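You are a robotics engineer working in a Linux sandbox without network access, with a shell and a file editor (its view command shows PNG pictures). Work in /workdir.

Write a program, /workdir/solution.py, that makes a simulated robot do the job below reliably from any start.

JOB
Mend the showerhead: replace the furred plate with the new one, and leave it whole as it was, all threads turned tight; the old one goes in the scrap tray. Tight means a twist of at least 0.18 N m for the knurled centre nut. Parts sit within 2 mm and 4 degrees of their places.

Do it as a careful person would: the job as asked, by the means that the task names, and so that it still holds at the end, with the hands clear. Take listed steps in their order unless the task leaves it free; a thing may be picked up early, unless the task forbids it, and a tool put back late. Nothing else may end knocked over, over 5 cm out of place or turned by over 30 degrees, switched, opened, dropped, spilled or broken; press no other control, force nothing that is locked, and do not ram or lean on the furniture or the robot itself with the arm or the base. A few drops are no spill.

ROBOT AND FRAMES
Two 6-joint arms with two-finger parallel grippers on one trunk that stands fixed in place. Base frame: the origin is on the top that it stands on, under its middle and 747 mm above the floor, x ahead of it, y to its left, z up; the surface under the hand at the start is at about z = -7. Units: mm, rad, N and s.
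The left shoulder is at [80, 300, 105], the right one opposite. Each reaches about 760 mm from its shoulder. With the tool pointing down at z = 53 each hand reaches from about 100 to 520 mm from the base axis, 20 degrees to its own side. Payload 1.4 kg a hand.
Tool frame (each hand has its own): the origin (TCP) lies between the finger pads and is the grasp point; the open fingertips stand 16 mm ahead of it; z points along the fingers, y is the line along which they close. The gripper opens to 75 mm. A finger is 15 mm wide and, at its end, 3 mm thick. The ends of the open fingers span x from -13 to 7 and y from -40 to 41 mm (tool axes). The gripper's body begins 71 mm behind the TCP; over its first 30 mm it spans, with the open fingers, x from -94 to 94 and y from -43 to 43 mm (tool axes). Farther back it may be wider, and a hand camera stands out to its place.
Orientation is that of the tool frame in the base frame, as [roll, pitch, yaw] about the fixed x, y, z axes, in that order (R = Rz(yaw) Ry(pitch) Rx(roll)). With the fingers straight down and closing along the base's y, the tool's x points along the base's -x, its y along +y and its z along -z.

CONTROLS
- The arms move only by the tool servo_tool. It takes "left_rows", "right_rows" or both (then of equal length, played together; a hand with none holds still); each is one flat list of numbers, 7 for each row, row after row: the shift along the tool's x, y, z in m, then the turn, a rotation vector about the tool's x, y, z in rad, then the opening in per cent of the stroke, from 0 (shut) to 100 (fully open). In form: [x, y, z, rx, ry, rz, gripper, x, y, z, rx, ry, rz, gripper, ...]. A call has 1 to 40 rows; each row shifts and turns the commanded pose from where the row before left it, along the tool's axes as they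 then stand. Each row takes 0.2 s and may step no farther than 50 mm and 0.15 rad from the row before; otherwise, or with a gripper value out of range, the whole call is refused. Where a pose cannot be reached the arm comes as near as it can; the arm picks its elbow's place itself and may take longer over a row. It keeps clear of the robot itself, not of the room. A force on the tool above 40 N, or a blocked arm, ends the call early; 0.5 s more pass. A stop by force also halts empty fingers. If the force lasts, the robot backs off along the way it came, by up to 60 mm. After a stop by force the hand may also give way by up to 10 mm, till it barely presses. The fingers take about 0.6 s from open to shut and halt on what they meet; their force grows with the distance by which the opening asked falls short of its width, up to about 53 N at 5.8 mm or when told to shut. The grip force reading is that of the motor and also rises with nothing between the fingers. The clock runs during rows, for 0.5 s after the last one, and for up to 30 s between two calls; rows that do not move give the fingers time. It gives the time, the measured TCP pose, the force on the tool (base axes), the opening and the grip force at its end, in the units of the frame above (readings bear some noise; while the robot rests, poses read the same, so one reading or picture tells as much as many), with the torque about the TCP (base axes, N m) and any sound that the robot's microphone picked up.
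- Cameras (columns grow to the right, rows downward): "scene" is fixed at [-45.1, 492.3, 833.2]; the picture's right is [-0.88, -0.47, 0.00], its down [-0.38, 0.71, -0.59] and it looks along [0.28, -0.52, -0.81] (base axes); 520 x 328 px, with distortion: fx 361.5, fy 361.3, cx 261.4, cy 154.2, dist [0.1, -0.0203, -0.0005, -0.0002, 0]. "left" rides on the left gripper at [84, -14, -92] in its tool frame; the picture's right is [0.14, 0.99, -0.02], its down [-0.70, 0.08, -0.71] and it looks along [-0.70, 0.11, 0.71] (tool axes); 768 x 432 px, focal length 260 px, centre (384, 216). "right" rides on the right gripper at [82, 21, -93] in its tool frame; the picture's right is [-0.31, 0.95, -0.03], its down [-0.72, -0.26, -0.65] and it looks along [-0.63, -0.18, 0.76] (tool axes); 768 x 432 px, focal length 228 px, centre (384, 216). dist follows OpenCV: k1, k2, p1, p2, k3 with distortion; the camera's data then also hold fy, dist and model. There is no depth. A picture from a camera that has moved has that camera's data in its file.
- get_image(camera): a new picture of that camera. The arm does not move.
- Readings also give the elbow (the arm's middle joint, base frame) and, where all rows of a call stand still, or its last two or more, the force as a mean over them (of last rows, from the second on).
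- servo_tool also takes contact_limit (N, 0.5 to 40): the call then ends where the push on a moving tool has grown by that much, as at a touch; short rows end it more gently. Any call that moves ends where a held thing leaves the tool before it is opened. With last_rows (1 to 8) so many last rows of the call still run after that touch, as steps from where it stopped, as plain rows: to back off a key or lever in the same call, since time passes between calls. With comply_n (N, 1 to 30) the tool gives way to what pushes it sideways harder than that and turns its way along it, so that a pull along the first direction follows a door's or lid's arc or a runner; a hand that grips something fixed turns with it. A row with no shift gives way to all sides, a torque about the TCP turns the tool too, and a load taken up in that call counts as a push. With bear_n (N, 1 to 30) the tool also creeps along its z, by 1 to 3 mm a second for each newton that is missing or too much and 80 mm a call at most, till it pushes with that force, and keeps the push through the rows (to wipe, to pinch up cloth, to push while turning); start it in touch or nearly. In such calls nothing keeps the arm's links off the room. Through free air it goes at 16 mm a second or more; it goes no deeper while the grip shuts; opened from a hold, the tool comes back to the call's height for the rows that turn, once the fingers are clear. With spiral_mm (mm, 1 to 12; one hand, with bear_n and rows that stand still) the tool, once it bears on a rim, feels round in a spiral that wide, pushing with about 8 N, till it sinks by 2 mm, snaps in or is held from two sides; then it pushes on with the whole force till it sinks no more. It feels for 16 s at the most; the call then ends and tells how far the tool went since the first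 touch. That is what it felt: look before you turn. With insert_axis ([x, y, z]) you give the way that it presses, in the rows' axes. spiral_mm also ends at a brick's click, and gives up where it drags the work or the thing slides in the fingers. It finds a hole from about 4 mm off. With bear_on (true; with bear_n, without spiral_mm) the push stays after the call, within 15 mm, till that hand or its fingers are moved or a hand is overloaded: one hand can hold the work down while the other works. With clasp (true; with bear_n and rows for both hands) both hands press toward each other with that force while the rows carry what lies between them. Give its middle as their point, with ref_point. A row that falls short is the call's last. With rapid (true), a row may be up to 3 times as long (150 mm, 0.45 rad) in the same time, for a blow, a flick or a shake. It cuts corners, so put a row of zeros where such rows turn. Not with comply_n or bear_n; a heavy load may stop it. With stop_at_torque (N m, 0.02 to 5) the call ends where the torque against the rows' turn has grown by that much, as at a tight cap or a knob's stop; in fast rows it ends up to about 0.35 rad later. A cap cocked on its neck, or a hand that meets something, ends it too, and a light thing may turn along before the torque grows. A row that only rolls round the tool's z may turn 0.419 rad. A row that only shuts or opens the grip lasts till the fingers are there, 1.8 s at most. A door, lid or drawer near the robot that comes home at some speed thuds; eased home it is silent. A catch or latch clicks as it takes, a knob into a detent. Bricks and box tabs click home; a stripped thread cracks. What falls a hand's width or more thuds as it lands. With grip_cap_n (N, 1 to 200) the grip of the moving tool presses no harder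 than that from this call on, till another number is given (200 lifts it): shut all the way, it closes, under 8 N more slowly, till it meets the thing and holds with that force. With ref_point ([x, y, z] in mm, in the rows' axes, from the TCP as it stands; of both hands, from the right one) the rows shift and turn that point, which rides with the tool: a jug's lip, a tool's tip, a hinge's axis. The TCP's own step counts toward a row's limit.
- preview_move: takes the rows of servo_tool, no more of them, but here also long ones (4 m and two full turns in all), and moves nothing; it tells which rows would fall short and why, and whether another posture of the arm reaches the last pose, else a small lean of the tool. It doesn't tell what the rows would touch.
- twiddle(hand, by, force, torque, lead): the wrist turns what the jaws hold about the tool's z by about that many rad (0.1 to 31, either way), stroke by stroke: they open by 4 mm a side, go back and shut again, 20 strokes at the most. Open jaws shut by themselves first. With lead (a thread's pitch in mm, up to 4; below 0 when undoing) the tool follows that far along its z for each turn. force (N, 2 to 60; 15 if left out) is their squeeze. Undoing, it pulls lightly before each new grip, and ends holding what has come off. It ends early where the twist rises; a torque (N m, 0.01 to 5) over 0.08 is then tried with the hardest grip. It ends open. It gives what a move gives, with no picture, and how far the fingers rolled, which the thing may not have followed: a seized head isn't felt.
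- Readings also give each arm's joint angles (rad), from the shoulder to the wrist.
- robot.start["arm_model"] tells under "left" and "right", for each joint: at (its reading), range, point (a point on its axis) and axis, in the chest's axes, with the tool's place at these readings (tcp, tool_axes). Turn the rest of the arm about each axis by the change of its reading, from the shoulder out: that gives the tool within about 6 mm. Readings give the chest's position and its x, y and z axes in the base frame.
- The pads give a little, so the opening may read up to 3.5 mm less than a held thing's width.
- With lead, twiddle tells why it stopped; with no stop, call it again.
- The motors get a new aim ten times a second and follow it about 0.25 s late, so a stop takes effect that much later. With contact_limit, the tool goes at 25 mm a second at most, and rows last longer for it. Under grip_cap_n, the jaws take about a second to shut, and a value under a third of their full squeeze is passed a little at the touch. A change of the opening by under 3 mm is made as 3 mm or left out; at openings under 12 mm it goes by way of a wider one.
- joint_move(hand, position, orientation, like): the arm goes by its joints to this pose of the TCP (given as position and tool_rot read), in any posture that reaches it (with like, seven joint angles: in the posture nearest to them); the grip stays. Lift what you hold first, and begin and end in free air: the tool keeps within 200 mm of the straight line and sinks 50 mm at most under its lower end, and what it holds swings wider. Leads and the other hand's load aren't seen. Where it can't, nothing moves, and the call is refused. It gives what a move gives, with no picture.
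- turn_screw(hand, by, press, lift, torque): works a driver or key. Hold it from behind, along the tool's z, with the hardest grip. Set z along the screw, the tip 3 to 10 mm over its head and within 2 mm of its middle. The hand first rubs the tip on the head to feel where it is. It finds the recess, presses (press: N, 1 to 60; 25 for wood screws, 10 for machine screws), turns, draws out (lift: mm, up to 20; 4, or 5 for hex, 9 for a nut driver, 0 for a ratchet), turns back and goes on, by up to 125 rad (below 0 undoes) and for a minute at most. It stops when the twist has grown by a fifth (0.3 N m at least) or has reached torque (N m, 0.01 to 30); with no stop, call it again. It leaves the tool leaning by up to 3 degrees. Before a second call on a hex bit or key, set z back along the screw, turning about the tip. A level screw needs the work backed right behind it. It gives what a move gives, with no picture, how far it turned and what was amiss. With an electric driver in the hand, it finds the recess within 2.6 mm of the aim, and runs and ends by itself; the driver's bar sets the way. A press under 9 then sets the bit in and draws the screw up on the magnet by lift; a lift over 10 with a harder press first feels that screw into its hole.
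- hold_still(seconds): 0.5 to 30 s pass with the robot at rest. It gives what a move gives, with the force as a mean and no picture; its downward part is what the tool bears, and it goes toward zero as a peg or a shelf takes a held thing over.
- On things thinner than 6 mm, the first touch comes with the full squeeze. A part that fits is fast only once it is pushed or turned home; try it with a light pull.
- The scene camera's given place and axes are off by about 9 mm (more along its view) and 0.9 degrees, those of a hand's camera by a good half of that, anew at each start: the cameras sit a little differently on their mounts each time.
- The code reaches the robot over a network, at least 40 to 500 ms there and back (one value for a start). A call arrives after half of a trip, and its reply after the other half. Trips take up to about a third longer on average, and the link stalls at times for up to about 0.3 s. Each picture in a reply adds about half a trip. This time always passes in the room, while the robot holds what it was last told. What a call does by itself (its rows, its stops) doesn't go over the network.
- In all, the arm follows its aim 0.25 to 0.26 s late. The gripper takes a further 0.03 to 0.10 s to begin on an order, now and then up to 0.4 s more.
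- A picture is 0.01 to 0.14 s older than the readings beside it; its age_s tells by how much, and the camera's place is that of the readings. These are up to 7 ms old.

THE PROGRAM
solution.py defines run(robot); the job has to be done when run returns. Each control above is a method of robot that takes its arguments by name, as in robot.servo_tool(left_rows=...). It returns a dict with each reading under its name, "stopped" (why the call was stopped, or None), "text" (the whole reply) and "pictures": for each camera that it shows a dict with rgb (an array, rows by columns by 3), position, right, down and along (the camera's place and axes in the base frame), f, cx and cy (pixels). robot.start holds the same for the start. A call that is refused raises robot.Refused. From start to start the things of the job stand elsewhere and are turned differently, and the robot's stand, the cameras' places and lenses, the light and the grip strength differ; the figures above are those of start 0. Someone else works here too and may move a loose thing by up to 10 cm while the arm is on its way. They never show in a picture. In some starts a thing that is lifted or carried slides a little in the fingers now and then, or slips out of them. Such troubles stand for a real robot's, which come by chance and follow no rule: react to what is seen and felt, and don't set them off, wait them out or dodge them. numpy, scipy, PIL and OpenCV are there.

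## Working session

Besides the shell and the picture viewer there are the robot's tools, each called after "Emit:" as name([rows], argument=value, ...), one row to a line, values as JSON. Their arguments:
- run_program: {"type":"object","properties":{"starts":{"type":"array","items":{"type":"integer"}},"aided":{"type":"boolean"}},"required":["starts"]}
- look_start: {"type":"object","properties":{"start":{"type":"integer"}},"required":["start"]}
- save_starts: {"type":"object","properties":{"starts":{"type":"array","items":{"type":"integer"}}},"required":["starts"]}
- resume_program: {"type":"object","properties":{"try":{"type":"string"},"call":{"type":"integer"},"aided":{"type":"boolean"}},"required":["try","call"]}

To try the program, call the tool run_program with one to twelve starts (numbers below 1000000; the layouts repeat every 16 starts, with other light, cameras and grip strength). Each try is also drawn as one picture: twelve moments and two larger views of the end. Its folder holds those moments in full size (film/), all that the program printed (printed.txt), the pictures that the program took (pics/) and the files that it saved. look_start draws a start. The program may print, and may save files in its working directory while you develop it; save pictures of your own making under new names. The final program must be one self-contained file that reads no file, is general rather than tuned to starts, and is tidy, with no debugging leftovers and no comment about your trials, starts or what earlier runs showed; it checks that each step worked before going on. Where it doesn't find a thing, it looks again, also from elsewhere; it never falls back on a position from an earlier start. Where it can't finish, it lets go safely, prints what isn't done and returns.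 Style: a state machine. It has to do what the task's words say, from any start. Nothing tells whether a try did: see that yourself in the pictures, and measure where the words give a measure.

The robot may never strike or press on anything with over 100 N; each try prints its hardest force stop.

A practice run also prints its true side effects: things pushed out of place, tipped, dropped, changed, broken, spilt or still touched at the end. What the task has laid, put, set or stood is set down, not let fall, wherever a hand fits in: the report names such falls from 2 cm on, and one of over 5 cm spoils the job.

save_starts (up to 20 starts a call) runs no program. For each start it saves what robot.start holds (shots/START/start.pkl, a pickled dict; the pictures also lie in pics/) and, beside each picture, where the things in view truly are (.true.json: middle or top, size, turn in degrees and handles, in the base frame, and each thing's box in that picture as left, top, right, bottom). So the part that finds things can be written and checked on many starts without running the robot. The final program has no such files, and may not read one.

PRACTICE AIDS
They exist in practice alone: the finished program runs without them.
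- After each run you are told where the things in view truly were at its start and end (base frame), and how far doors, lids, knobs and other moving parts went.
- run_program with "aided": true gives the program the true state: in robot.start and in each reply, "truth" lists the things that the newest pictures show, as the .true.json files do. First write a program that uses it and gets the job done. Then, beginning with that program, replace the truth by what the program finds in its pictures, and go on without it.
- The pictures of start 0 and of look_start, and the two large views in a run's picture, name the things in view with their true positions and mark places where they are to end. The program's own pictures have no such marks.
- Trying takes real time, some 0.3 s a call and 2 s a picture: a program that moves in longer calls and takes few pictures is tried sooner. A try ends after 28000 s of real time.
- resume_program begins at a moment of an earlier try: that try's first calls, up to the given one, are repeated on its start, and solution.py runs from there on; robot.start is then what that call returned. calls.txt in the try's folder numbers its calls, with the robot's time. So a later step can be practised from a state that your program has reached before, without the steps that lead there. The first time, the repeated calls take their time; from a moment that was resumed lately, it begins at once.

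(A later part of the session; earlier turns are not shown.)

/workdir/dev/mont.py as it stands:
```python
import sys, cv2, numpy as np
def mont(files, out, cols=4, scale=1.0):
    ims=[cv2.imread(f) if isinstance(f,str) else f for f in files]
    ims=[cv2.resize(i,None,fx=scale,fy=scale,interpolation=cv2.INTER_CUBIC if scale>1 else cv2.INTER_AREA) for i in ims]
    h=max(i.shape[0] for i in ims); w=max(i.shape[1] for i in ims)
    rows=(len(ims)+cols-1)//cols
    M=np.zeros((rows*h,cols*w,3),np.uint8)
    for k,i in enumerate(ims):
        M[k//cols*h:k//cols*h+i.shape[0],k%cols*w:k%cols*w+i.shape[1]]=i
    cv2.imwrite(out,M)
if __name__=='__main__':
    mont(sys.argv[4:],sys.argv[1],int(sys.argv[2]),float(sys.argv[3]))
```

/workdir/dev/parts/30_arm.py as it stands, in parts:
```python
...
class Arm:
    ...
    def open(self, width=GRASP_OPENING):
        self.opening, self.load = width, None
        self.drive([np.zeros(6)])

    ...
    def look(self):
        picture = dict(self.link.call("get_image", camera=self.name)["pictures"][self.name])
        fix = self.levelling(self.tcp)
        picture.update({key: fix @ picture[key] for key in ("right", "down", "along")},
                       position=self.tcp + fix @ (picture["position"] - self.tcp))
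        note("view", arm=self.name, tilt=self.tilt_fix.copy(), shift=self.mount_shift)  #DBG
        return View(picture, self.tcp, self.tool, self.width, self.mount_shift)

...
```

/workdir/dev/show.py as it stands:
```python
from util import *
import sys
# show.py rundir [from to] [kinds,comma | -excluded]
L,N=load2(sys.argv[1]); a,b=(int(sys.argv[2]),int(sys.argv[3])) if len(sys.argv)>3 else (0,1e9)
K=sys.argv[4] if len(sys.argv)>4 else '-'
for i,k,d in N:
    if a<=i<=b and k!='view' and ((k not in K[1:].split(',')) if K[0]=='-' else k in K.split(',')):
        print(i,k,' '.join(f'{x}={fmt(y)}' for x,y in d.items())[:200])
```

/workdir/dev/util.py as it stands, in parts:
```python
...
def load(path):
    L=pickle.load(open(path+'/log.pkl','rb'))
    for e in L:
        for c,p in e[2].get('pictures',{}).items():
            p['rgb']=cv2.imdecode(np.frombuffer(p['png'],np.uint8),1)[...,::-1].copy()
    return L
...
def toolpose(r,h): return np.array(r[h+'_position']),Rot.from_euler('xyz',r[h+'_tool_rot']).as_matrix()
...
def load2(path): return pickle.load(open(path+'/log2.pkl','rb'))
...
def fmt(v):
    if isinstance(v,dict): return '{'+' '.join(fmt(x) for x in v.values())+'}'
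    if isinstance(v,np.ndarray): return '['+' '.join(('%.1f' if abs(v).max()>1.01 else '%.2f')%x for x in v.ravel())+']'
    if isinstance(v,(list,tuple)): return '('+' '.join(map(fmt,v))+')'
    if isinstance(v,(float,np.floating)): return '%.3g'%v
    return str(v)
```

Emit:
run_program(starts=[0,4,12], aided=true)

```text
start 0: the program ran to its end; ended at 848 s after 424 calls; force stops 0; side effects: none; picture: runs/013_start0/film.png
truly, at the start (base frame, mm): new plate middle [214.0, 308.0, 3.0], turned -82.0 degrees; knurled centre nut middle [253.0, 119.0, 77.0], turned -91.0 degrees; furred plate middle [253.0, 119.0, 58.0], turned -83.0 degrees; scrap tray top [239.0, -238.0, -3.0], turned -117.0 degrees; scrap tray middle [239.0, -238.0, 5.0], turned -117.0 degrees; polishing cloth middle [657.0, -396.0, 3.0], turned -89.0 degrees; leaflet middle [548.0, 10.0, 136.0], turned -92.0 degrees; cream cleaner middle [496.0, 650.0, 95.0], turned -58.0 degrees
truly, at the end (base frame, mm): new plate middle [253.0, 118.0, 58.0], turned -82.0 degrees; knurled centre nut middle [253.0, 119.0, 76.0], turned -45.0 degrees; furred plate middle [227.0, -243.0, 7.0], turned 133.0 degrees; scrap tray top [239.0, -238.0, -3.0], turned -117.0 degrees; scrap tray middle [239.0, -238.0, 5.0], turned -117.0 degrees; cream cleaner middle [496.0, 650.0, 95.0], turned -58.0 degrees
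truly, parts that move: cream cleaner flip lid turns from 0 (shut) to 150 (open) degrees: -0 at the start, -0 to -0 on the way, -0 at the end
The showerhead is mended.

start 4: the program ran to its end; ended at 1001 s after 512 calls; force stops 0; side effects: none; picture: runs/013_start4/film.png
truly, at the start (base frame, mm): new plate middle [208.0, 326.0, 2.0], turned -18.0 degrees; knurled centre nut middle [398.0, 218.0, 78.0], turned -105.0 degrees; furred plate middle [398.0, 218.0, 59.0], turned -105.0 degrees; scrap tray top [232.0, -110.0, -4.0], turned -114.0 degrees; polishing cloth middle [585.0, -412.0, 2.0], turned -111.0 degrees; scrap tray middle [232.0, -110.0, 5.0], turned -114.0 degrees; leaflet middle [624.0, 19.0, 128.0], turned -99.0 degrees
truly, at the end (base frame, mm): new plate middle [398.0, 217.0, 59.0], turned -5.0 degrees; knurled centre nut middle [398.0, 218.0, 78.0], turned -40.0 degrees; scrap tray middle [232.0, -110.0, 5.0], turned -114.0 degrees; polishing cloth middle [585.0, -412.0, 2.0], turned -111.0 degrees
Trouble while laying the furred plate in the tray: the furred plate found no rest where it was to be laid.
Trouble while taking the furred plate: the furred plate is not where it was.
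The showerhead is mended.

start 12: the program ran to its end; ended at 549 s after 285 calls; force stops 0; side effects: none; picture: runs/013_start12/film.png
truly, at the start (base frame, mm): new plate middle [235.0, -196.0, 5.0], turned -87.0 degrees; knurled centre nut middle [347.0, 77.0, 84.0], turned -122.0 degrees; furred plate middle [347.0, 77.0, 64.0], turned -102.0 degrees; scrap tray top [391.0, 362.0, -2.0], turned -109.0 degrees; scrap tray middle [391.0, 362.0, 8.0], turned -109.0 degrees; leaflet middle [564.0, -152.0, 124.0], turned -83.0 degrees; polishing cloth middle [559.0, -547.0, 4.0], turned -108.0 degrees; cream cleaner middle [795.0, 434.0, 99.0], turned -86.0 degrees; cream cleaner flip lid middle [795.0, 434.0, 209.0], turned to -0.0 degrees (shut 0.0, open 150.0)
truly, at the end (base frame, mm): new plate middle [235.0, -196.0, 5.0], turned -87.0 degrees; knurled centre nut middle [311.0, 230.0, 3.0], turned -117.0 degrees; furred plate middle [334.0, 355.0, 31.0], turned -139.0 degrees; scrap tray middle [391.0, 362.0, 8.0], turned -109.0 degrees; polishing cloth middle [559.0, -547.0, 4.0], turned -108.0 degrees
truly, parts that move: cream cleaner flip lid turns from 0 (shut) to 150 (open) degrees: -0 at the start, -0 to -0 on the way, -0 at the end
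Trouble while laying the furred plate in the tray: the tray is not where it was.
Trouble while laying the furred plate in the tray: the tray is not where it was.
Trouble while laying the furred plate in the tray: the tray is not where it was.
Trouble while laying the furred plate in the tray: the tray is not where it was.
Trouble while laying the furred plate in the tray: the tray is not where it was.
Trouble while laying the furred plate in the tray: the tray is not where it was.
Not done: laying the furred plate in the tray; taking the new plate; seating the new plate; taking the nut; starting the nut on its thread; tightening the nut; checking the finished work
```

```bash
cd /workdir; python dev/show.py runs/013_start0 0 999 -grip,see | cut -c1-130; echo; python dev/show.py runs/013_start4 0 999 tray,lay,trouble,spot,measure,in,spiral,on,started,tight,scrapped| cut -c1-130; echo; python dev/show.py runs/013_start12 0 260 tray,lay,trouble,spot,measure| cut -c1-130
```

```text
0 state state=PREPARE
9 mount arm=left shift=[0.4 -1.1 -1.6]
14 mount arm=right shift=[2.3 7.0 -0.8]
14 state state=SURVEY
16 tray tray=None
18 tray tray=None
20 tray tray=None
22 tray tray=None
24 tray tray=None
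26 tray tray=None
29 tray tray={[247.4 -267.6 25.0] 130 1.13 0.335}
31 tray tray={[241.4 -241.6 25.0] 148 1.05 0.92}
33 tray tray={[232.5 -239.1 25.0] 148 1.05 0.909}
35 tray tray=None
37 tray tray={[244.3 -249.0 25.0] 148 1.05 0.907}
39 tray tray={[246.7 -226.3 25.0] 148 1.05 0.88}
41 tray tray={[232.4 -241.6 25.0] 148 1.05 0.909}
41 state state=MEASURE
54 nutheight height=30 ratio=1.01 q=0.629
54 nutheight height=30.1 ratio=0.996 q=0.654
54 nutheight height=29.9 ratio=0.993 q=0.68
54 measure scale=0.985 table=-3.74 terms=[253.4 120.0 55.6 0.0 0.0 1.0 -0.4 0.4 0.0 -0.0 -0.0 0.0 0.8 -0.3 -0.3 -0.0 -0.0 0.0] nut
67 state state=UNSCREW
77 pull rise=[-0.30 0.40 -0.10] force=[-0.80 0.60 -0.20]
86 pull rise=[0.00 0.00 -0.10] force=[2.9 -1.3 2.8]
92 pull rise=[-0.20 -0.20 -0.10] force=[0.60 0.10 -0.20]
98 pull rise=[-0.10 0.00 0.10] force=[2.9 -2.3 1.3]
99 seat d=((furred plate [0.15 -0.52 -0.37] 0.00515))
99 nutheight height=32.1 ratio=1 q=0.707
109 pull rise=[0.10 0.40 0.00] force=[2.4 -0.3 0.7]
116 pull rise=[0.00 0.10 0.00] force=[-1.4 -0.3 -0.3]
122 pull rise=[-0.10 0.00 -0.20] force=[0.20 0.40 -0.10]
128 pull rise=[0.10 0.00 -0.10] force=[2.2 -0.9 1.1]
129 seat d=((furred plate [0.06 -0.78 -0.41] 0.00479))
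129 nutheight height=34.5 ratio=1.01 q=0.739
135 pull rise=[0.10 0.00 0.00] force=[2.0 -2.0 1.6]
143 pull rise=[0.00 0.20 -0.10] force=[1.1 -2.6 0.2]
149 pull rise=[0.30 0.30 -0.10] force=[-1.8 0.5 0.0]
157 pull rise=[-0.50 -0.30 -0.10] force=[0.5 -1.6 -1.3]
158 seat d=((furred plate [-0.47 -0.88 -0.33] 0.00611))
158 nutheight height=36.7 ratio=1 q=0.785
165 pull rise=[-0.30 -0.40 0.10] force=[2.6 -0.7 1.2]
172 pull rise=[-1.4 1.9 15.4] force=[-2.7 0.4 -3.1]
172 state state=LAY_NUT
173 spot spot=[360.0 300.0 -3.7] room=86.8 heading=0
175 load load={nut [1.5 -0.1 2.6] [-0.00 0.00 -1.00] 1} q=0.787
182 lay name=nut touched=True err=[4.5 0.2 -3.5]
184 state state=TAKE_OLD
202 load load={furred plate [1.1 0.2 17.0] [0.00 -0.00 -1.00] 1} q=0.694
202 taught d=[-0.6 -2.0 0.2]
203 state state=SCRAP_OLD
204 spot spot=[110.0 90.0 -3.7] room=50.7 heading=0
206 load load={furred plate [1.0 -0.7 17.2] [-0.01 0.00 -1.00] 1} q=0.667
209 lay name=furred plate touched=True err=[0.7 0.8 1.3]
211 state state=TAKE_OLD
233 load load={furred plate [0.5 0.3 17.2] [-0.00 -0.00 -1.00] 1} q=0.722
233 state state=SCRAP_OLD
235 tray tray={[226.4 -244.6 21.3] 148 1.05 0.217}
239 load load={furred plate [0.9 0.3 17.4] [-0.00 -0.00 -1.00] 1} q=0.736
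242 lay name=furred plate touched=True err=[-0.8 0.8 -1.3]
246 tray tray={[232.4 -247.6 21.3] 154 1.05 0.677}
246 scrapped room=71
246 state state=TAKE_NEW
266 load load={new plate [1.1 0.2 18.8] [-0.00 0.00 -1.00] 1} q=0.792
266 state state=FIT_NEW
268 load load={new plate [0.7 0.3 19.2] [-0.00 0.00 -1.00] 1} q=0.792
275 entry err=[-0.52 -0.07 -0.66]
277 in err=[-0.2 -0.8 -1.4]
278 load load={new plate [1.3 0.1 18.7] [0.01 -0.00 -1.00] 1} q=0.778
282 seat d=((new plate [-0.5 -0.8 -1.1] 0.0106))
282 state state=TAKE_NUT
293 load load={nut [-0.5 -0.1 1.0] [0.00 0.00 -1.00] 1} q=0.748
293 state state=START_NUT
295 load load={nut [-0.5 -0.4 1.5] [-0.00 0.00 -1.00] 1} q=0.748
295 seat d=((new plate [-0.4 -0.8 -1.3] 0.0137))
299 load load={nut [-0.5 0.0 1.2] [-0.00 0.00 -1.00] 1} q=0.768
299 seat d=((new plate [-0.7 -1.1 -0.9] 0.0135))
303 load load={nut [-0.7 0.0 1.2] [-0.00 0.00 -1.00] 1} q=0.762
303 seat d=((new plate [-0.2 -0.5 -1.3] 0.0117))
307 on err=[0.11 -0.65 -0.38]
308 seat d=((new plate [-0.2 -0.8 -1.0] 0.0099))
308 nutheight height=38.7 ratio=1 q=0.787
309 started err=[0.9 3.3 -1.2]
310 pull rise=[0.20 0.40 0.30] force=[1.1 1.2 -0.7]
311 seat d=((new plate [-0.73 -0.98 -1.00] 0.00783))
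311 nutheight height=37 ratio=1.01 q=0.632
312 state state=TIGHTEN
317 stroke stopped=False twist=0.0578 heading=-1.38 force=[3.5 -4.0 1.9]
327 stroke stopped=False twist=0.0797 heading=-1.39 force=[2.3 -3.2 2.3]
332 stroke stopped=False twist=0.0501 heading=-1.39 force=[1.1 -1.3 0.2]
340 stroke stopped=False twist=0.0552 heading=-1.39 force=[3.0 -3.2 2.8]
341 seat d=((new plate [-0.29 -0.65 -0.96] 0.00637))
341 nutheight height=34.7 ratio=1.01 q=0.613
348 stroke stopped=False twist=0.0674 heading=-1.39 force=[2.4 -3.6 1.5]
357 stroke stopped=False twist=0.0747 heading=-1.39 force=[2.6 -4.0 1.2]
362 stroke stopped=False twist=0.0563 heading=-1.38 force=[3.5 -2.3 2.0]
367 stroke stopped=False twist=0.0839 heading=-1.39 force=[-0.20 -0.30 0.50]
368 seat d=((new plate [-0.5 -0.2 -1.0] 0.00853))
368 nutheight height=32.5 ratio=1.02 q=0.605
373 stroke stopped=False twist=0.0954 heading=-1.39 force=[3.3 -3.6 1.8]
378 stroke stopped=False twist=0.0787 heading=-1.39 force=[4.0 -5.1 1.6]
383 stroke stopped=False twist=0.0686 heading=-1.39 force=[0.3 -3.2 1.2]
388 stroke stopped=False twist=0.084 heading=-1.38 force=[-0.2 -1.9 1.7]
389 seat d=((new plate [-0.3 -0.4 -1.1] 0.00675))
389 nutheight height=30.1 ratio=1.02 q=0.669
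394 stroke stopped=False twist=0.0627 heading=-1.38 force=[1.00 0.10 -0.20]
399 stroke stopped=False twist=0.0481 heading=-1.38 force=[5.3 -4.5 1.8]
405 stroke stopped=True twist=-0.0463 heading=-1.34 force=[0.3 1.5 -0.3]
406 seat d=((new plate [-0.42 -0.50 -0.93] 0.0073))
406 nutheight height=28.4 ratio=1.01 q=0.687
411 tight twist=0.0101 heading=1.39
412 tight twist=0.14 heading=1.38
413 tight twist=0.24 heading=1.36
414 tight twist=0.301 heading=1.36
415 tight twist=0.351 heading=1.33
416 tight twist=0.421 heading=1.32
416 state state=CHECK
419 seat d=((new plate [-0.4 -0.3 -1.1] 0.0125))
419 nutheight height=30.7 ratio=1 q=0.688
422 tray tray={[232.4 -247.6 21.3] 154 1.05 0.668}
422 scrapped room=71.1

22 tray tray=None
24 tray tray=None
26 tray tray={[244.5 -99.7 25.0] 130 1.31 0.361}
28 tray tray={[248.6 -108.9 25.0] 130 1.13 0.367}
30 tray tray=None
32 tray tray=None
35 tray tray=None
37 tray tray={[243.8 -123.2 25.0] 136 1.22 0.814}
39 tray tray={[237.8 -95.3 25.0] 148 1.13 0.86}
41 tray tray={[248.2 -98.7 25.0] 136 1.22 0.898}
43 tray tray={[248.8 -168.0 25.0] 136 1.22 0.873}
45 tray tray=None
47 tray tray={[233.2 -101.7 25.0] 142 1.13 0.853}
60 measure scale=1.01 table=1.95 terms=[398.4 217.4 63.0 -0.0 -0.0 1.0 -2.8 -2.7 -3.0 -0.0 0.0 0.0 4.1 0.2 -0.2 -0.0 -0.0 -0.0] nu
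200 spot spot=[350.0 355.0 1.9] room=60.5 heading=0
206 lay name=nut touched=True err=[-2.2 -0.4 -7.9]
232 tray tray={[215.2 -131.7 26.9] 142 1.22 0.154}
234 tray tray={[248.2 -275.7 26.9] 142 1.4 0.641}
236 tray tray={[224.2 -146.7 26.9] 142 1.31 0.748}
239 tray tray={[227.2 -146.7 26.9] 142 1.31 0.773}
245 lay name=furred plate touched=True err=[-0.2 -1.4 39.1]
245 trouble text=the furred plate found no rest where it was to be laid
246 spot spot=[175.0 65.0 1.9] room=60.7 heading=0
252 lay name=furred plate touched=True err=[1.0 -0.0 -2.7]
267 trouble text=the furred plate is not where it was
281 spot spot=[175.0 65.0 1.9] room=60.7 heading=0
286 lay name=furred plate touched=True err=[-1.6 2.0 -3.8]
309 tray tray={[221.2 -110.7 26.9] 142 1.13 0.175}
311 tray tray=None
313 tray tray=None
315 tray tray={[221.2 -98.7 26.9] 142 1.13 0.157}
322 lay name=furred plate touched=True err=[0.3 1.2 -4.0]
326 tray tray={[224.2 -104.7 26.9] 142 1.13 0.633}
326 scrapped room=67
363 in err=[-0.9 -1.3 6.4]
364 spiral err=[-1.8 -3.5 0.3]
397 on err=[0.4 0.1 -2.2]
399 started err=[-5.5 1.7 -2.6]
500 tight twist=0.253 heading=1.4
501 tight twist=0.212 heading=1.4
502 tight twist=0.385 heading=1.38
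503 tight twist=0.378 heading=1.36
504 tight twist=0.519 heading=1.34
510 tray tray={[224.2 -104.7 26.9] 142 1.13 0.603}
510 scrapped room=67.4

41 tray tray={[366.7 365.0 25.0] 130 1.22 0.904}
43 tray tray={[384.3 361.2 25.0] 142 1.22 0.903}
45 tray tray=None
47 tray tray=None
49 tray tray={[384.3 370.7 25.0] 136 1.22 0.881}
51 tray tray={[382.7 355.3 25.0] 136 1.13 0.729}
54 tray tray=None
56 tray tray=None
58 tray tray=None
60 tray tray=None
62 tray tray=None
64 tray tray=None
67 tray tray={[378.7 365.0 25.0] 136 1.22 0.796}
79 measure scale=1.06 table=-4.13 terms=[348.5 77.6 61.0 -0.0 0.0 1.0 0.3 1.7 -0.1 0.0 -0.0 0.0 -0.8 0.6 -1.4 -0.0 -0.0 0.0] nut=3
198 spot spot=[315.0 230.0 -4.1] room=60.4 heading=0
204 lay name=nut touched=True err=[-2.1 -0.0 -3.1]
221 tray tray=None
223 tray tray=None
225 tray tray=None
227 tray tray=None
229 tray tray=None
229 trouble text=the tray is not where it was
231 tray tray=None
233 tray tray=None
235 tray tray=None
237 tray tray=None
239 tray tray=None
239 trouble text=the tray is not where it was
241 tray tray=None
243 tray tray=None
245 tray tray=None
247 tray tray=None
249 tray tray=None
249 trouble text=the tray is not where it was
251 tray tray=None
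253 tray tray=None
255 tray tray=None
257 tray tray=None
259 tray tray=None
259 trouble text=the tray is not where it was
```

```bash
cd /workdir; python dev/mont.py dev/m1.png 3 0.7 runs/013_start0/pics/{235,239,246}*.png runs/013_start4/pics/{232,234,236,239,243,309,311}*.png runs/013_start12/pics/{221,225}*.png 2>&1 | tail -1; python dev/show.py runs/013_start4 239 280 see,load,trouble,lay; for s in 0 4 12; do python dev/show.py runs/013_start$s 0 999 grip | awk '{printf "%s/%s ", substr($(NF-1),7), substr($NF,7)}'; echo; done
```

```text
242 load load={furred plate [-0.1 -0.1 19.5] [0.00 0.02 -1.00] 1} q=0.708
245 lay name=furred plate touched=True err=[-0.2 -1.4 39.1]
245 trouble text=the furred plate found no rest where it was to be laid
248 load load={furred plate [-0.5 -0.3 25.5] [-0.02 0.01 -1.00] 1} q=0.708
252 lay name=furred plate touched=True err=[1.0 -0.0 -2.7]
259 see name=furred plate seen={furred plate [183.2 102.8 9.8] [-0.05 -0.07 1.00] 0.861} near=[176.3 64.7 5.3]
260 see name=furred plate seen={furred plate [179.6 97.6 7.1] [0.00 -0.00 1.00] 0.847} near=[183.2 102.8 9.8]
267 see name=furred plate seen={furred plate [204.3 148.9 8.7] [-0.01 -0.01 1.00] 0.625} near=[179.6 97.6 7.1]
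267 trouble text=the furred plate is not where it was
272 see name=furred plate seen={furred plate [209.3 119.2 4.4] [-0.01 0.01 1.00] 0.875} near=[204.3 148.9 8.7]
274 see name=furred plate seen={furred plate [205.4 117.0 3.7] [-0.01 0.01 1.00] 0.903} near=[209.3 119.2 4.4]
277 see name=furred plate seen={furred plate [204.3 116.6 3.2] [-0.01 0.01 1.00] 0.736} near=[205.4 117.0 3.7]
280 load load={furred plate [0.1 -0.4 17.0] [0.00 0.00 -1.00] 1} q=0.764
32.3/45 31.7/45 32.2/45 32.4/45 31.8/45 32.1/45 32.4/45 32/45 32/45 32.5/45 32/45 32/45 32.4/45 32.2/45 25.3/45 25.8/45 25.2/45 32.2/45 32.5/25 32.2/25 31.9/25 32.5/25 32.2/25 32/25 32.5/25 32.4/25 31.9/25 32.3/25 32.5/25 31.9/25 32.3/25 32.5/25 32/25 31.9/45 
33.7/45 33.8/45 33.1/45 33.7/45 34/45 33.5/45 33.5/45 33.8/45 33.7/45 33.1/45 33.8/45 33.7/45 33.1/45 33.7/45 33.7/45 26.8/45 27.4/45 27.4/45 25.9/45 33.7/45 33.8/25 33.8/25 33.3/25 33.8/25 33.8/25 33.3/25 33.8/25 34/25 33.5/25 33.7/25 34/25 33.7/25 33.5/25 33.8/25 33.5/45 
34.7/45 34.9/45 34.4/45 34.6/45 34.9/45 34.7/45 34.2/45 34.7/45 34.9/45 34.4/45 34.7/45 34.9/45 34.4/45 34.6/45 28.1/45 
```

View /workdir/dev/m1.png

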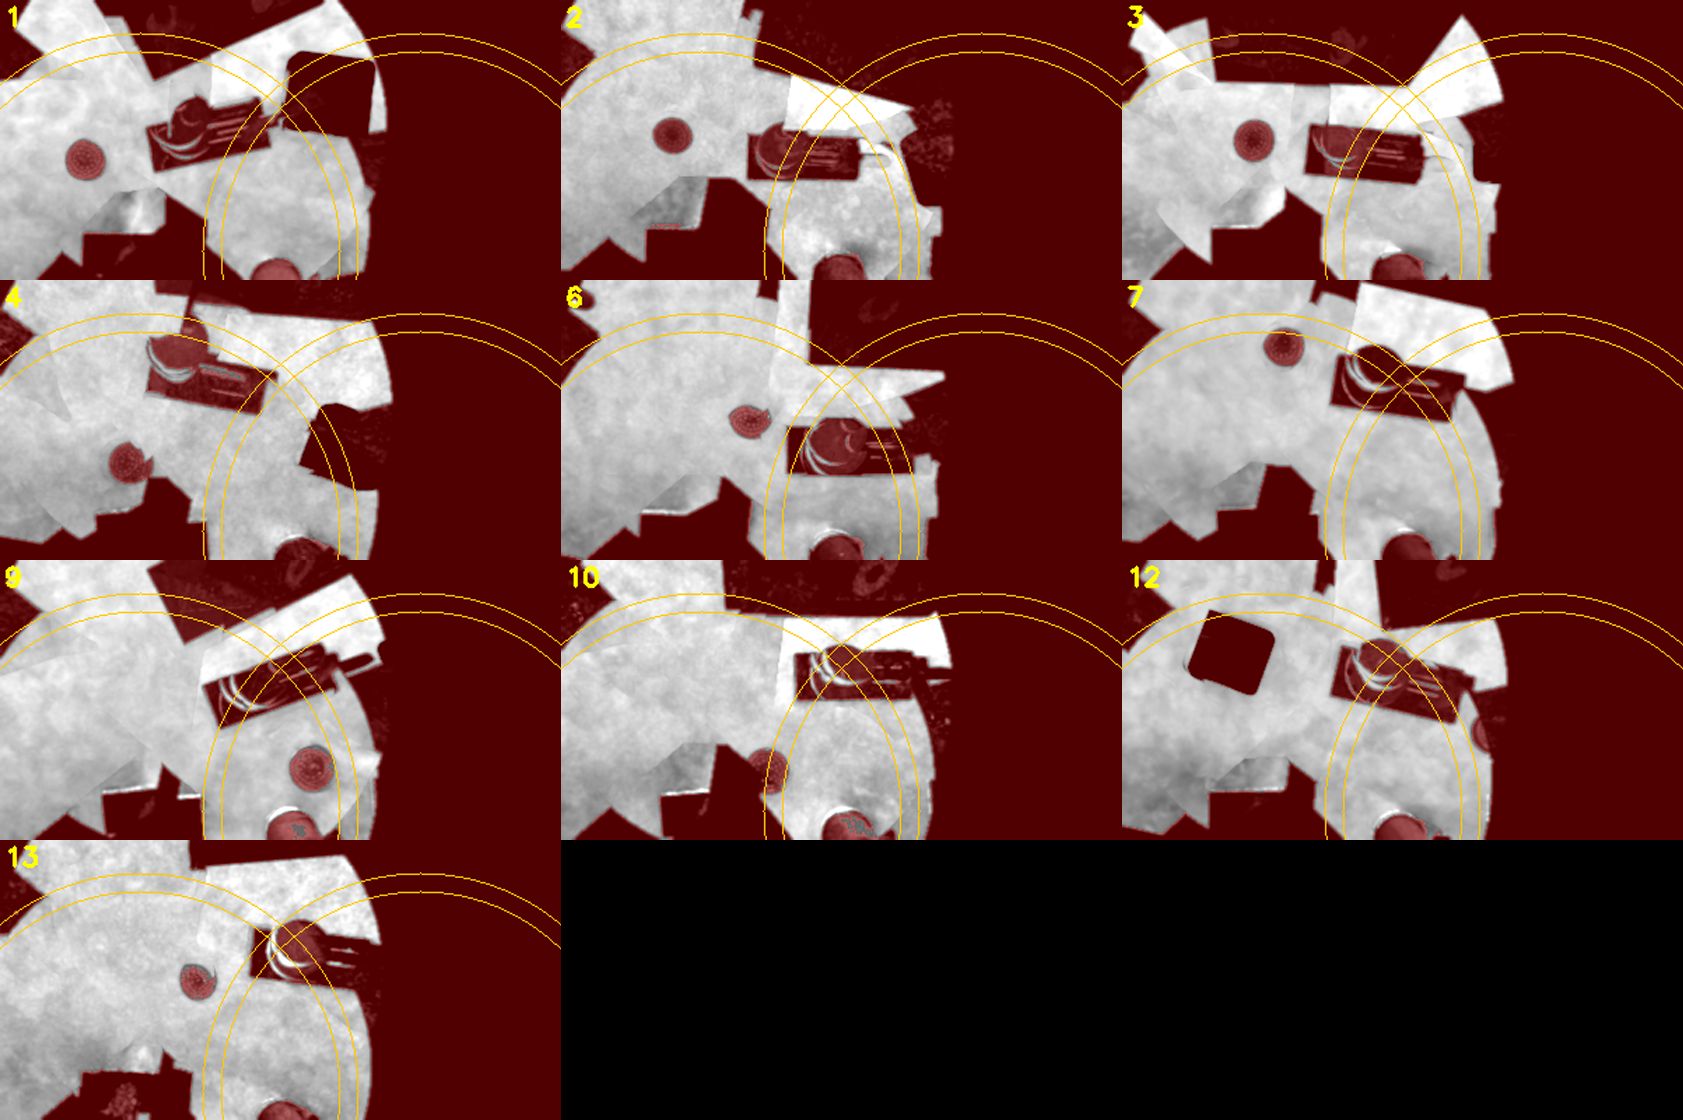

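View /workdir/dev/m1.png

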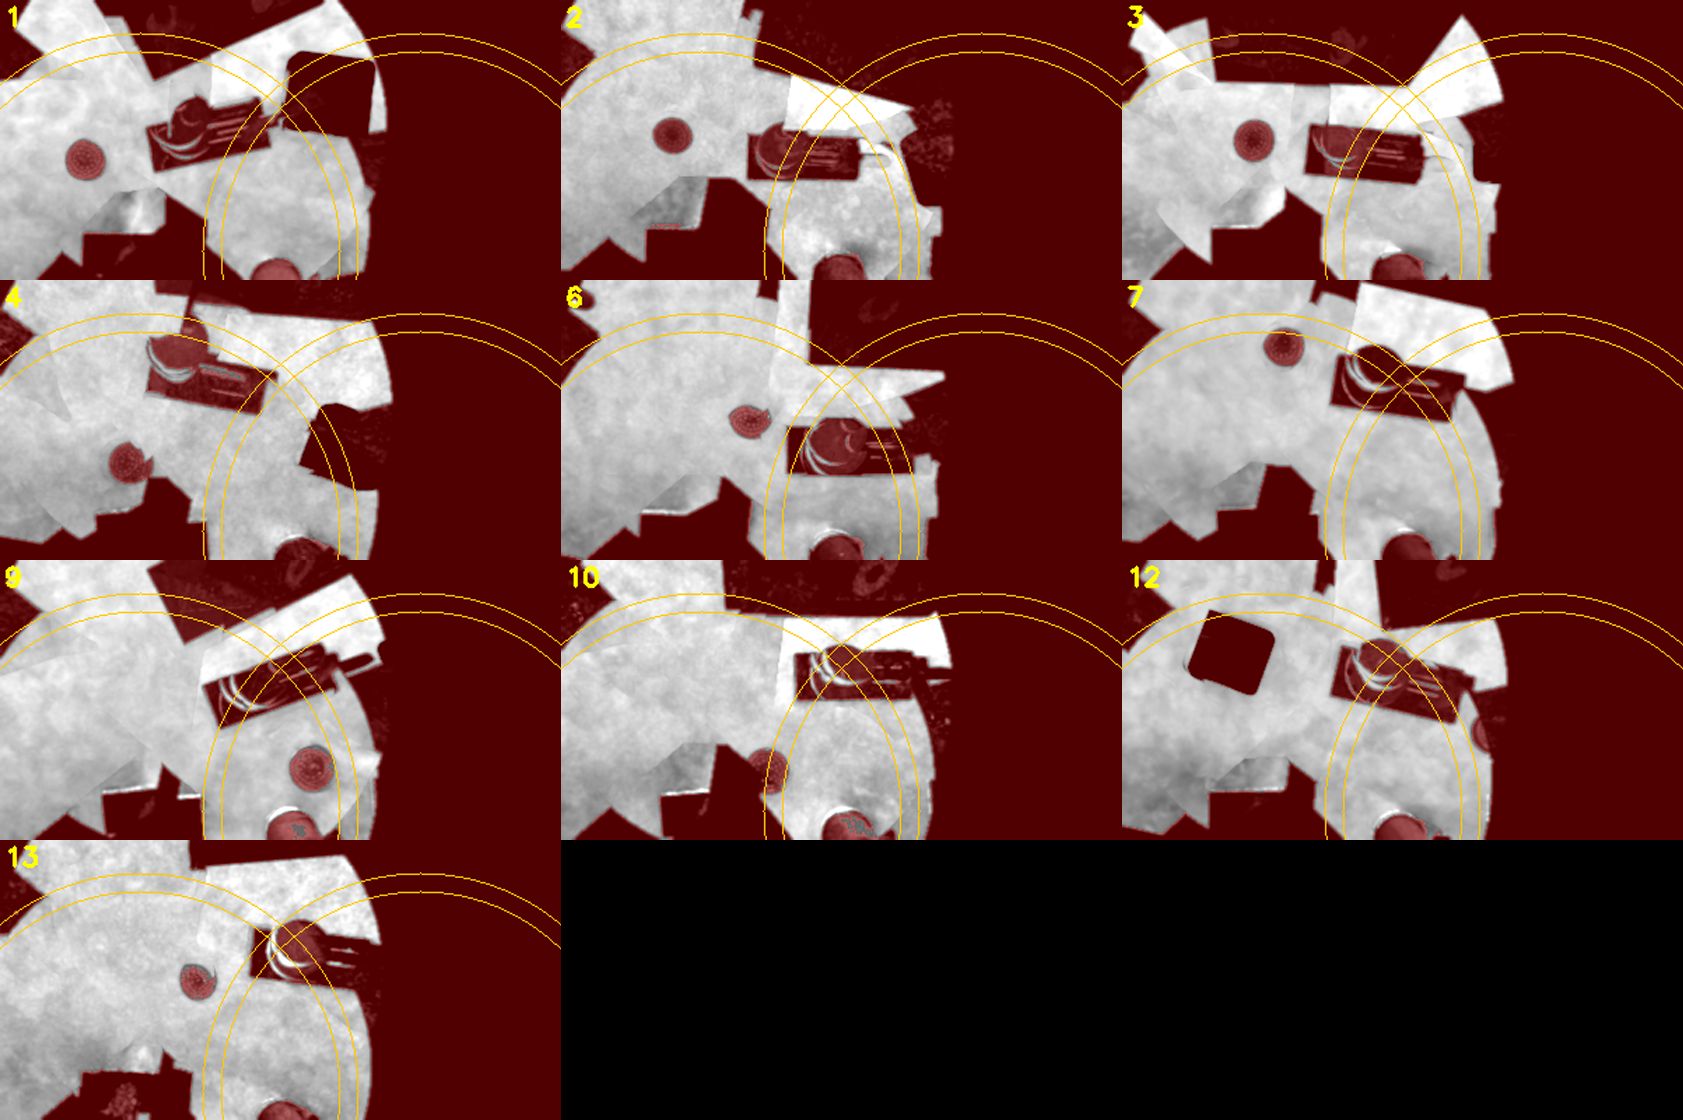

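```bash
cd /workdir; cat > dev/calls.py <<'E'
from util import *
import sys
L,N=load2(sys.argv[1]); a,b=int(sys.argv[2]),int(sys.argv[3]); name=sys.argv[4] if len(sys.argv)>4 else 'zz'
for i in range(a,min(b+1,len(L))):
    n,kw,o,_=L[i]; h='right' if 'right_rows' in kw or kw.get('camera')=='right' else 'left'
    s=f'{i} {n[:5]} {h[0]}'
    if h+'_rows' in kw: R=np.array(kw[h+'_rows']).reshape(-1,7); s+=f' n{len(R)} d{fmt(R[:,:3].sum(0)*1000)} rz{R[:,5].sum():.2f} '+' '.join(f'{k[:7]}={v}' for k,v in kw.items() if 'rows' not in k)
    if h+'_position' in o: s+=f" p{fmt(np.array(o[h+'_position']))} F{fmt(np.array(o[h+'_contact_force']))} Tz{o[h+'_torque'][2]} w{o[h+'_gripper_width']} q4={o[h+'_joint angles'][4]:.2f}"
    for t in o.get('truth') or []:
        if t['name'].startswith(name): s+=f" T{[int(x) for x in t['centre']]} y{t['yaw']:.0f} t{t['tilt']}"
    s+=' '+str(o.get('stopped') or '')[8:70]+' '.join((k+':'+str(v))[:150] for k,v in o.items() if not k.startswith(('left_','right_','chest','stopped','left joints','right joints')) and k not in('text','time','truth','pictures','taken'))
    print(s)
E
python dev/calls.py runs/013_start4 240 270 fur
```

```text
240 previ l n5 d[10.6 105.9 87.4] rz-0.85  T[212, -214, 116] y175 t22 every row is in reach:
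241 servo l n12 d[-28.3 98.6 47.5] rz-0.86  p[226.6 -146.9 70.5] F[-1.3 3.3 -1.5] Tz-0.04 w25.9 q4=1.28 T[242, -122, 42] y-138 t1 
242 get_i l T[242, -122, 42] y-138 t1 
243 servo l n1 d[-0.59 -0.36 -0.94] rz-0.01  p[227.3 -147.8 72.0] F[-0.6 4.3 -0.7] Tz-0.05 w25.9 q4=1.31 T[242, -123, 44] y-137 t2 
244 servo l n22 d[-1.6 6.2 65.2] rz0.00 contact=4.0 p[227.1 -148.0 70.6] F[-0.6 2.8 -1.1] Tz-0.01 w25.9 q4=1.30 T[242, -123, 42] y-137 t2 in row 3 (left hand): the force on the tool changed by as much
245 servo l n22 d[-1.8 6.1 63.8] rz0.00 contact=4.0 p[227.1 -148.3 70.6] F[-0.10 -0.10 -0.20] Tz0.0 w25.9 q4=1.30 T[242, -123, 42] y-137 t2 in row 2 (left hand): the force on the tool changed by as much
246 previ l n5 d[-56.5 202.1 39.9] rz1.60  T[242, -123, 42] y-137 t2 every row is in reach:
247 servo l n35 d[110.3 117.0 -9.0] rz1.60  p[176.5 63.0 50.3] F[-0.4 0.1 2.2] Tz0.04 w25.6 q4=0.94 T[193, 81, 23] y134 t2 
248 get_i l T[193, 81, 23] y134 t2 
249 servo l n1 d[3.2 -0.4 -3.5] rz0.01  p[174.4 67.4 48.0] F[0.9 -2.9 -0.7] Tz0.04 w25.6 q4=0.94 T[190, 85, 20] y134 t2 
250 servo l n1 d[-1.8 -0.4 -5.3] rz0.00  p[175.1 67.4 54.2] F[1.2 -4.5 -1.5] Tz0.07 w25.6 q4=0.94 T[191, 85, 25] y134 t1 
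251 servo l n16 d[3.8 -1.7 45.6] rz-0.00 contact=4.0 p[175.4 66.4 31.2] F[-1.7 0.9 0.0] Tz0.03 w25.6 q4=0.83 T[192, 84, 3] y134 t0 in row 12 (left hand): the force on the tool changed by as muc
252 servo l n8 d[2.5 -1.2 22.6] rz-0.00 contact=4.0 p[175.6 65.9 30.8] F[-1.1 1.7 -0.2] Tz0.05 w25.6 q4=0.83 T[192, 83, 2] y134 t0 in row 3 (left hand): the force on the tool changed by as much
253 servo l n1 d[0.00 0.00 0.00] rz0.00  p[175.1 66.4 30.9] F[-1.00 0.90 0.40] Tz0.0 w56.5 q4=0.83 T[192, 83, 2] y134 t0 
254 servo l n3 d[-5.1 0.4 -44.7] rz-0.01  p[175.0 67.5 73.1] F[-1.4 2.6 -2.3] Tz-0.06 w56.5 q4=1.03 T[192, 83, 2] y134 t0 
255 servo l n24 d[70.1 364.9 -93.6] rz-1.81  p[212.6 428.6 156.1] F[1.2 0.6 0.0] Tz-0.07 w56.5 q4=1.39 T[192, 83, 2] y134 t0 
256 previ r n5 d[354.7 354.5 140.9] rz-1.95  T[192, 83, 2] y134 t0 every row is in reach:
257 servo r n28 d[-165.0 423.4 77.3] rz-1.95  p[177.6 65.6 85.5] F[-0.4 -2.4 0.9] Tz0.02 w0.4 q4=1.33 T[192, 83, 2] y134 t0 
258 servo r n1 d[0.00 0.00 0.00] rz0.00  p[177.6 64.9 82.5] F[0.30 -0.10 0.60] Tz-0.01 w56.0 q4=1.34 T[192, 83, 2] y134 t0 
259 get_i r T[192, 83, 2] y134 t0 
260 get_i r T[192, 83, 2] y134 t0 
261 servo r n3 d[-30.8 8.0 33.8] rz-0.02  p[177.5 96.5 52.1] F[1.3 0.0 0.2] Tz0.02 w56.0 q4=1.20 T[217, 134, 2] y134 t0 
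262 servo r n1 d[-1.5 -1.8 2.6] rz0.01  p[179.5 100.4 49.5] F[1.5 5.7 1.9] Tz0.03 w56.0 q4=1.18 T[217, 134, 2] y134 t0 
263 servo r n1 d[2.6 -1.0 -0.3] rz-0.00  p[179.7 97.8 48.0] F[1.2 1.6 0.6] Tz-0.02 w56.0 q4=1.18 T[217, 134, 2] y134 t0 
264 servo r n1 d[0.1 -0.1 -1.6] rz-0.00  p[180.5 97.5 47.7] F[1.0 -0.5 1.2] Tz0.05 w56.0 q4=1.18 T[217, 134, 2] y134 t0 
265 servo r n1 d[-0.0 0.7 -1.9] rz-0.00  p[180.5 97.3 47.9] F[0.4 1.2 0.8] Tz-0.01 w56.0 q4=1.18 T[217, 134, 2] y134 t0 
266 servo r n1 d[-0.2 0.8 -1.7] rz-0.00  p[180.0 96.5 48.0] F[0.9 3.5 0.0] Tz-0.01 w56.0 q4=1.18 T[217, 134, 2] y134 t0 
267 get_i r T[217, 134, 2] y134 t0 
268 servo r n30 d[216.8 -426.4 -127.4] rz1.97  p[211.0 -430.5 161.1] F[0.6 -1.2 0.1] Tz0.03 w56.0 q4=1.41 T[217, 134, 2] y134 t0 
269 previ l n5 d[185.3 -219.3 125.5] rz1.50  T[217, 134, 2] y134 t0 every row is in reach:
270 servo l n21 d[10.1 -300.9 76.2] rz1.50  p[206.9 146.2 87.0] F[0.1 -1.0 2.2] Tz0.03 w56.5 q4=1.09 T[217, 134, 2] y134 t0 
```

```bash
cd /workdir; python dev/mont.py dev/m1.png 3 0.6 runs/013_start0/pics/{235,239,246}*.png runs/013_start4/pics/{232,234,242,309,311}*.png runs/013_start12/pics/221*.png; cat > dev/a12.py <<'E'
from util import *
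import glob
for d in sorted(glob.glob('runs/011*'))+sorted(glob.glob('runs/013*')):
    L=pickle.load(open(d+'/log.pkl','rb')) if '011' in d else load2(d)[0]
    A=[];K=[];prev=None
    for n,kw,o,_ in L:
        if n!='servo_tool': continue
        h='left' if 'left_rows' in kw else 'right'
        p,R=toolpose(o,h); r=np.hypot(p[0]-60,abs(p[1]-(300 if h=='left' else -300))); F=np.array(o[h+'_contact_force'])
        rows=np.array(kw[h+'_rows']).reshape(-1,7)
        if (o[h+'_gripper_width']>50 or o[h+'_gripper_width']<3) and o[h+'_joint angles'][4]<1.44:
            A.append([r,abs(F[2]),np.hypot(*F[:2])])
            if prev and len(rows)==1:
                p0,R0=toolpose(prev,h); K.append([(R0@rows[0,:3]*1000-(p-p0))[2],F[2]-prev[h+'_contact_force'][2],r])
        prev=o
    A=np.array(A);K=np.array(K)
    print(d[5:],*[A[m][:,1:].max(0) if m.any() else '-' for m in(A[:,0]<190,(A[:,0]>190)&(A[:,0]<300),A[:,0]>300)],'k %.2f r %.0f'%(-K[:,0]@K[:,1]/(K[:,0]@K[:,0]),np.median(K[:,2])))
E
python dev/a12.py
```

```text
011_start1 - [3.6  5.45] - k 1.02 r 244
011_start10 [1.9  2.28] [3.3 4.8] [3.1  6.59] k 0.65 r 393
011_start12 - [3.2  3.01] [3.9  8.17] k -0.07 r 363
011_start13 - [2.8 6.5] - k 0.68 r 297
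011_start2 - [3.5  5.71] - k 0.75 r 251
011_start3 - [3.2  6.29] - k 0.62 r 266
011_start4 [2.9  2.56] [3.1  4.46] [3.3  7.77] k 0.24 r 347
011_start6 [3.7  3.51] [2.2  3.83] [3.   8.06] k 0.33 r 306
011_start7 - [3.1 2.7] [2.8  7.52] k 0.38 r 386
011_start9 - [2.5  4.34] [3.2  7.57] k 0.05 r 325
013_start0 [3.   3.22] [3.4  5.89] [3.3  5.87] k 0.50 r 264
013_start12 [2.5  3.26] [3. 4.] [2.4  8.13] k 0.56 r 364
013_start4 [2.   3.32] [3.   3.36] [2.9  8.45] k 0.32 r 346[ WARN:0@0.006] global loadsave.cpp:275 findDecoder imread_('runs/013_start0/pics/235*.png'): can't open/read file: check file path/integrity
[ WARN:0@0.014] global loadsave.cpp:275 findDecoder imread_('runs/013_start0/pics/246*.png'): can't open/read file: check file path/integrity
[ WARN:0@0.014] global loadsave.cpp:275 findDecoder imread_('runs/013_start4/pics/232*.png'): can't open/read file: check file path/integrity
[ WARN:0@0.014] global loadsave.cpp:275 findDecoder imread_('runs/013_start4/pics/234*.png'): can't open/read file: check file path/integrity
[ WARN:0@0.014] global loadsave.cpp:275 findDecoder imread_('runs/013_start4/pics/242*.png'): can't open/read file: check file path/integrity
[ WARN:0@0.023] global loadsave.cpp:275 findDecoder imread_('runs/013_start4/pics/311*.png'): can't open/read file: check file path/integrity
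[ WARN:0@0.023] global loadsave.cpp:275 findDecoder imread_('runs/013_start12/pics/221*.png'): can't open/read file: check file path/integrity
Traceback (most recent call last):
  File "/workdir/dev/mont.py", line 12, in <module>
    mont(sys.argv[4:],sys.argv[1],int(sys.argv[2]),float(sys.argv[3]))
    ~~~~^^^^^^^^^^^^^^^^^^^^^^^^^^^^^^^^^^^^^^^^^^^^^^^^^^^^^^^^^^^^^^
  File "/workdir/dev/mont.py", line 4, in mont
    ims=[cv2.resize(i,None,fx=scale,fy=scale,interpolation=cv2.INTER_CUBIC if scale>1 else cv2.INTER_AREA) for i in ims]
         ~~~~~~~~~~^^^^^^^^^^^^^^^^^^^^^^^^^^^^^^^^^^^^^^^^^^^^^^^^^^^^^^^^^^^^^^^^^^^^^^^^^^^^^^^^^^^^^^^
cv2.error: OpenCV(4.12.0) /io/opencv/modules/imgproc/src/resize.cpp:4208: error: (-215:Assertion failed) !ssize.empty() in function 'resize'
```

View /workdir/dev/m1.png

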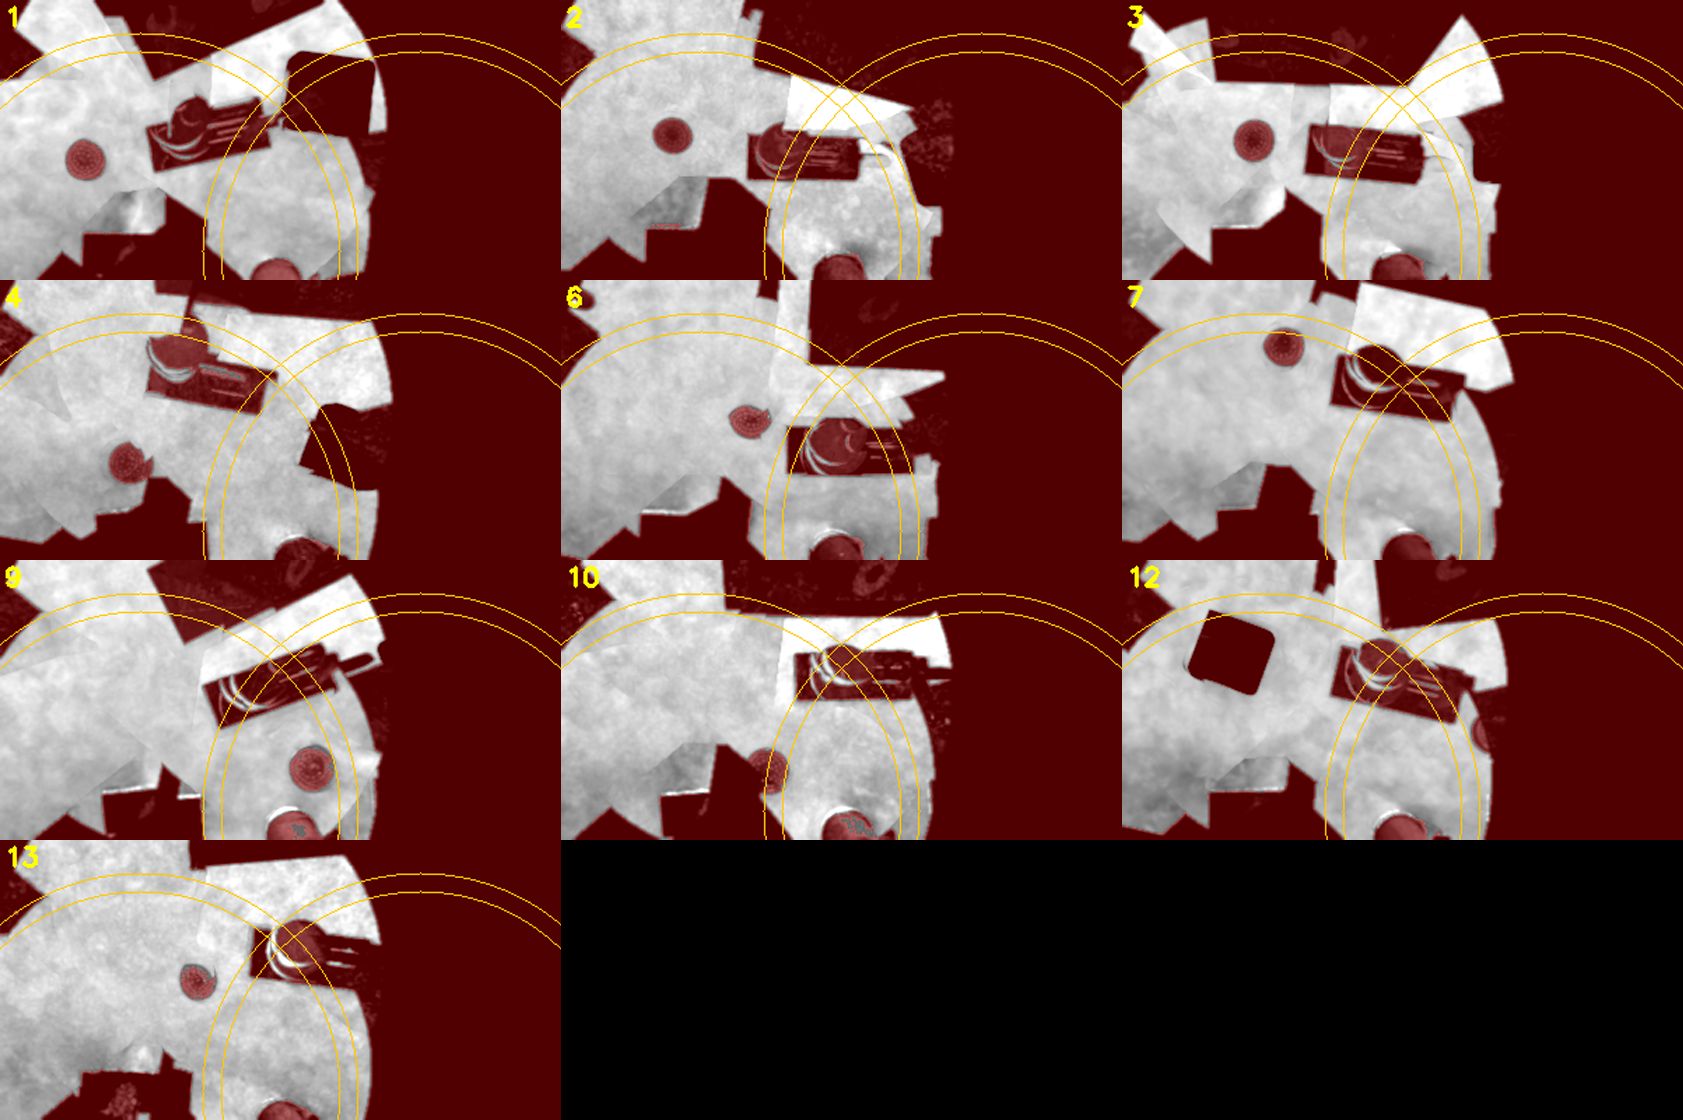

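```bash
cd /workdir; cat >> dev/util.py <<'E'
def picfile(path,L,i):
    import glob,os
    F=sorted((f for f in glob.glob(path+'/pics/*.png') if not os.path.basename(f).startswith('000_')),key=lambda f:int(os.path.basename(f).split('_')[0]))
    I=[k for k,e in enumerate(L) if e[0]=='get_image']; assert len(F)==len(I),(len(F),len(I))
    return F[I.index(i)]
E
cat > dev/pics.py <<'E'
from util import *
from mont import mont
import sys,os
# pics.py cols scale run:idx,idx ...   (nearest picture at or after idx) -> dev/m1.png
if os.path.exists('dev/m1.png'): os.remove('dev/m1.png')
ims=[]
for a in sys.argv[3:]:
    d,I=a.split(':'); d='runs/'+d; L,N=load2(d)
    for i in I.split(','):
        i=next(k for k in range(int(i),len(L)) if L[k][0]=='get_image'); im=cv2.imread(picfile(d,L,i)); cv2.putText(im,f'{d[9:]}:{i}',(3,28),0,1,(0,255,255),2); ims.append(im)
mont(ims,'dev/m1.png',int(sys.argv[1]),float(sys.argv[2]))
E
ls runs/013_start4/pics | grep png | tr '\n' ' ' | cut -c1-900; python dev/pics.py 3 0.55 013_start0:235,239,246 013_start4:232,234,242,309,311 013_start12:221
```

```text
000_left.png 000_right.png 000_scene.png 009_left.png 012_left.png 015_right.png 018_right.png 021_right.png 024_right.png 027_left.png 030_left.png 032_left.png 035_left.png 037_left.png 040_left.png 044_right.png 047_right.png 049_right.png 052_right.png 054_right.png 058_right.png 061_right.png 066_left.png 070_left.png 074_left.png 077_left.png 081_left.png 084_left.png 086_left.png 089_left.png 091_left.png 094_left.png 134_left.png 171_left.png 207_left.png 240_left.png 250_left.png 257_left.png 260_left.png 268_left.png 272_left.png 274_left.png 276_left.png 279_left.png 282_left.png 289_left.png 300_right.png 301_right.png 309_right.png 314_left.png 316_left.png 319_left.png 322_left.png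 326_left.png 336_right.png 343_right.png 348_right.png 351_right.png 353_right.png 355_right.png 357_right.png 359_right.png 362_right.png 371_right.png 378_left.png 385_left.png 388_left.png 391
```

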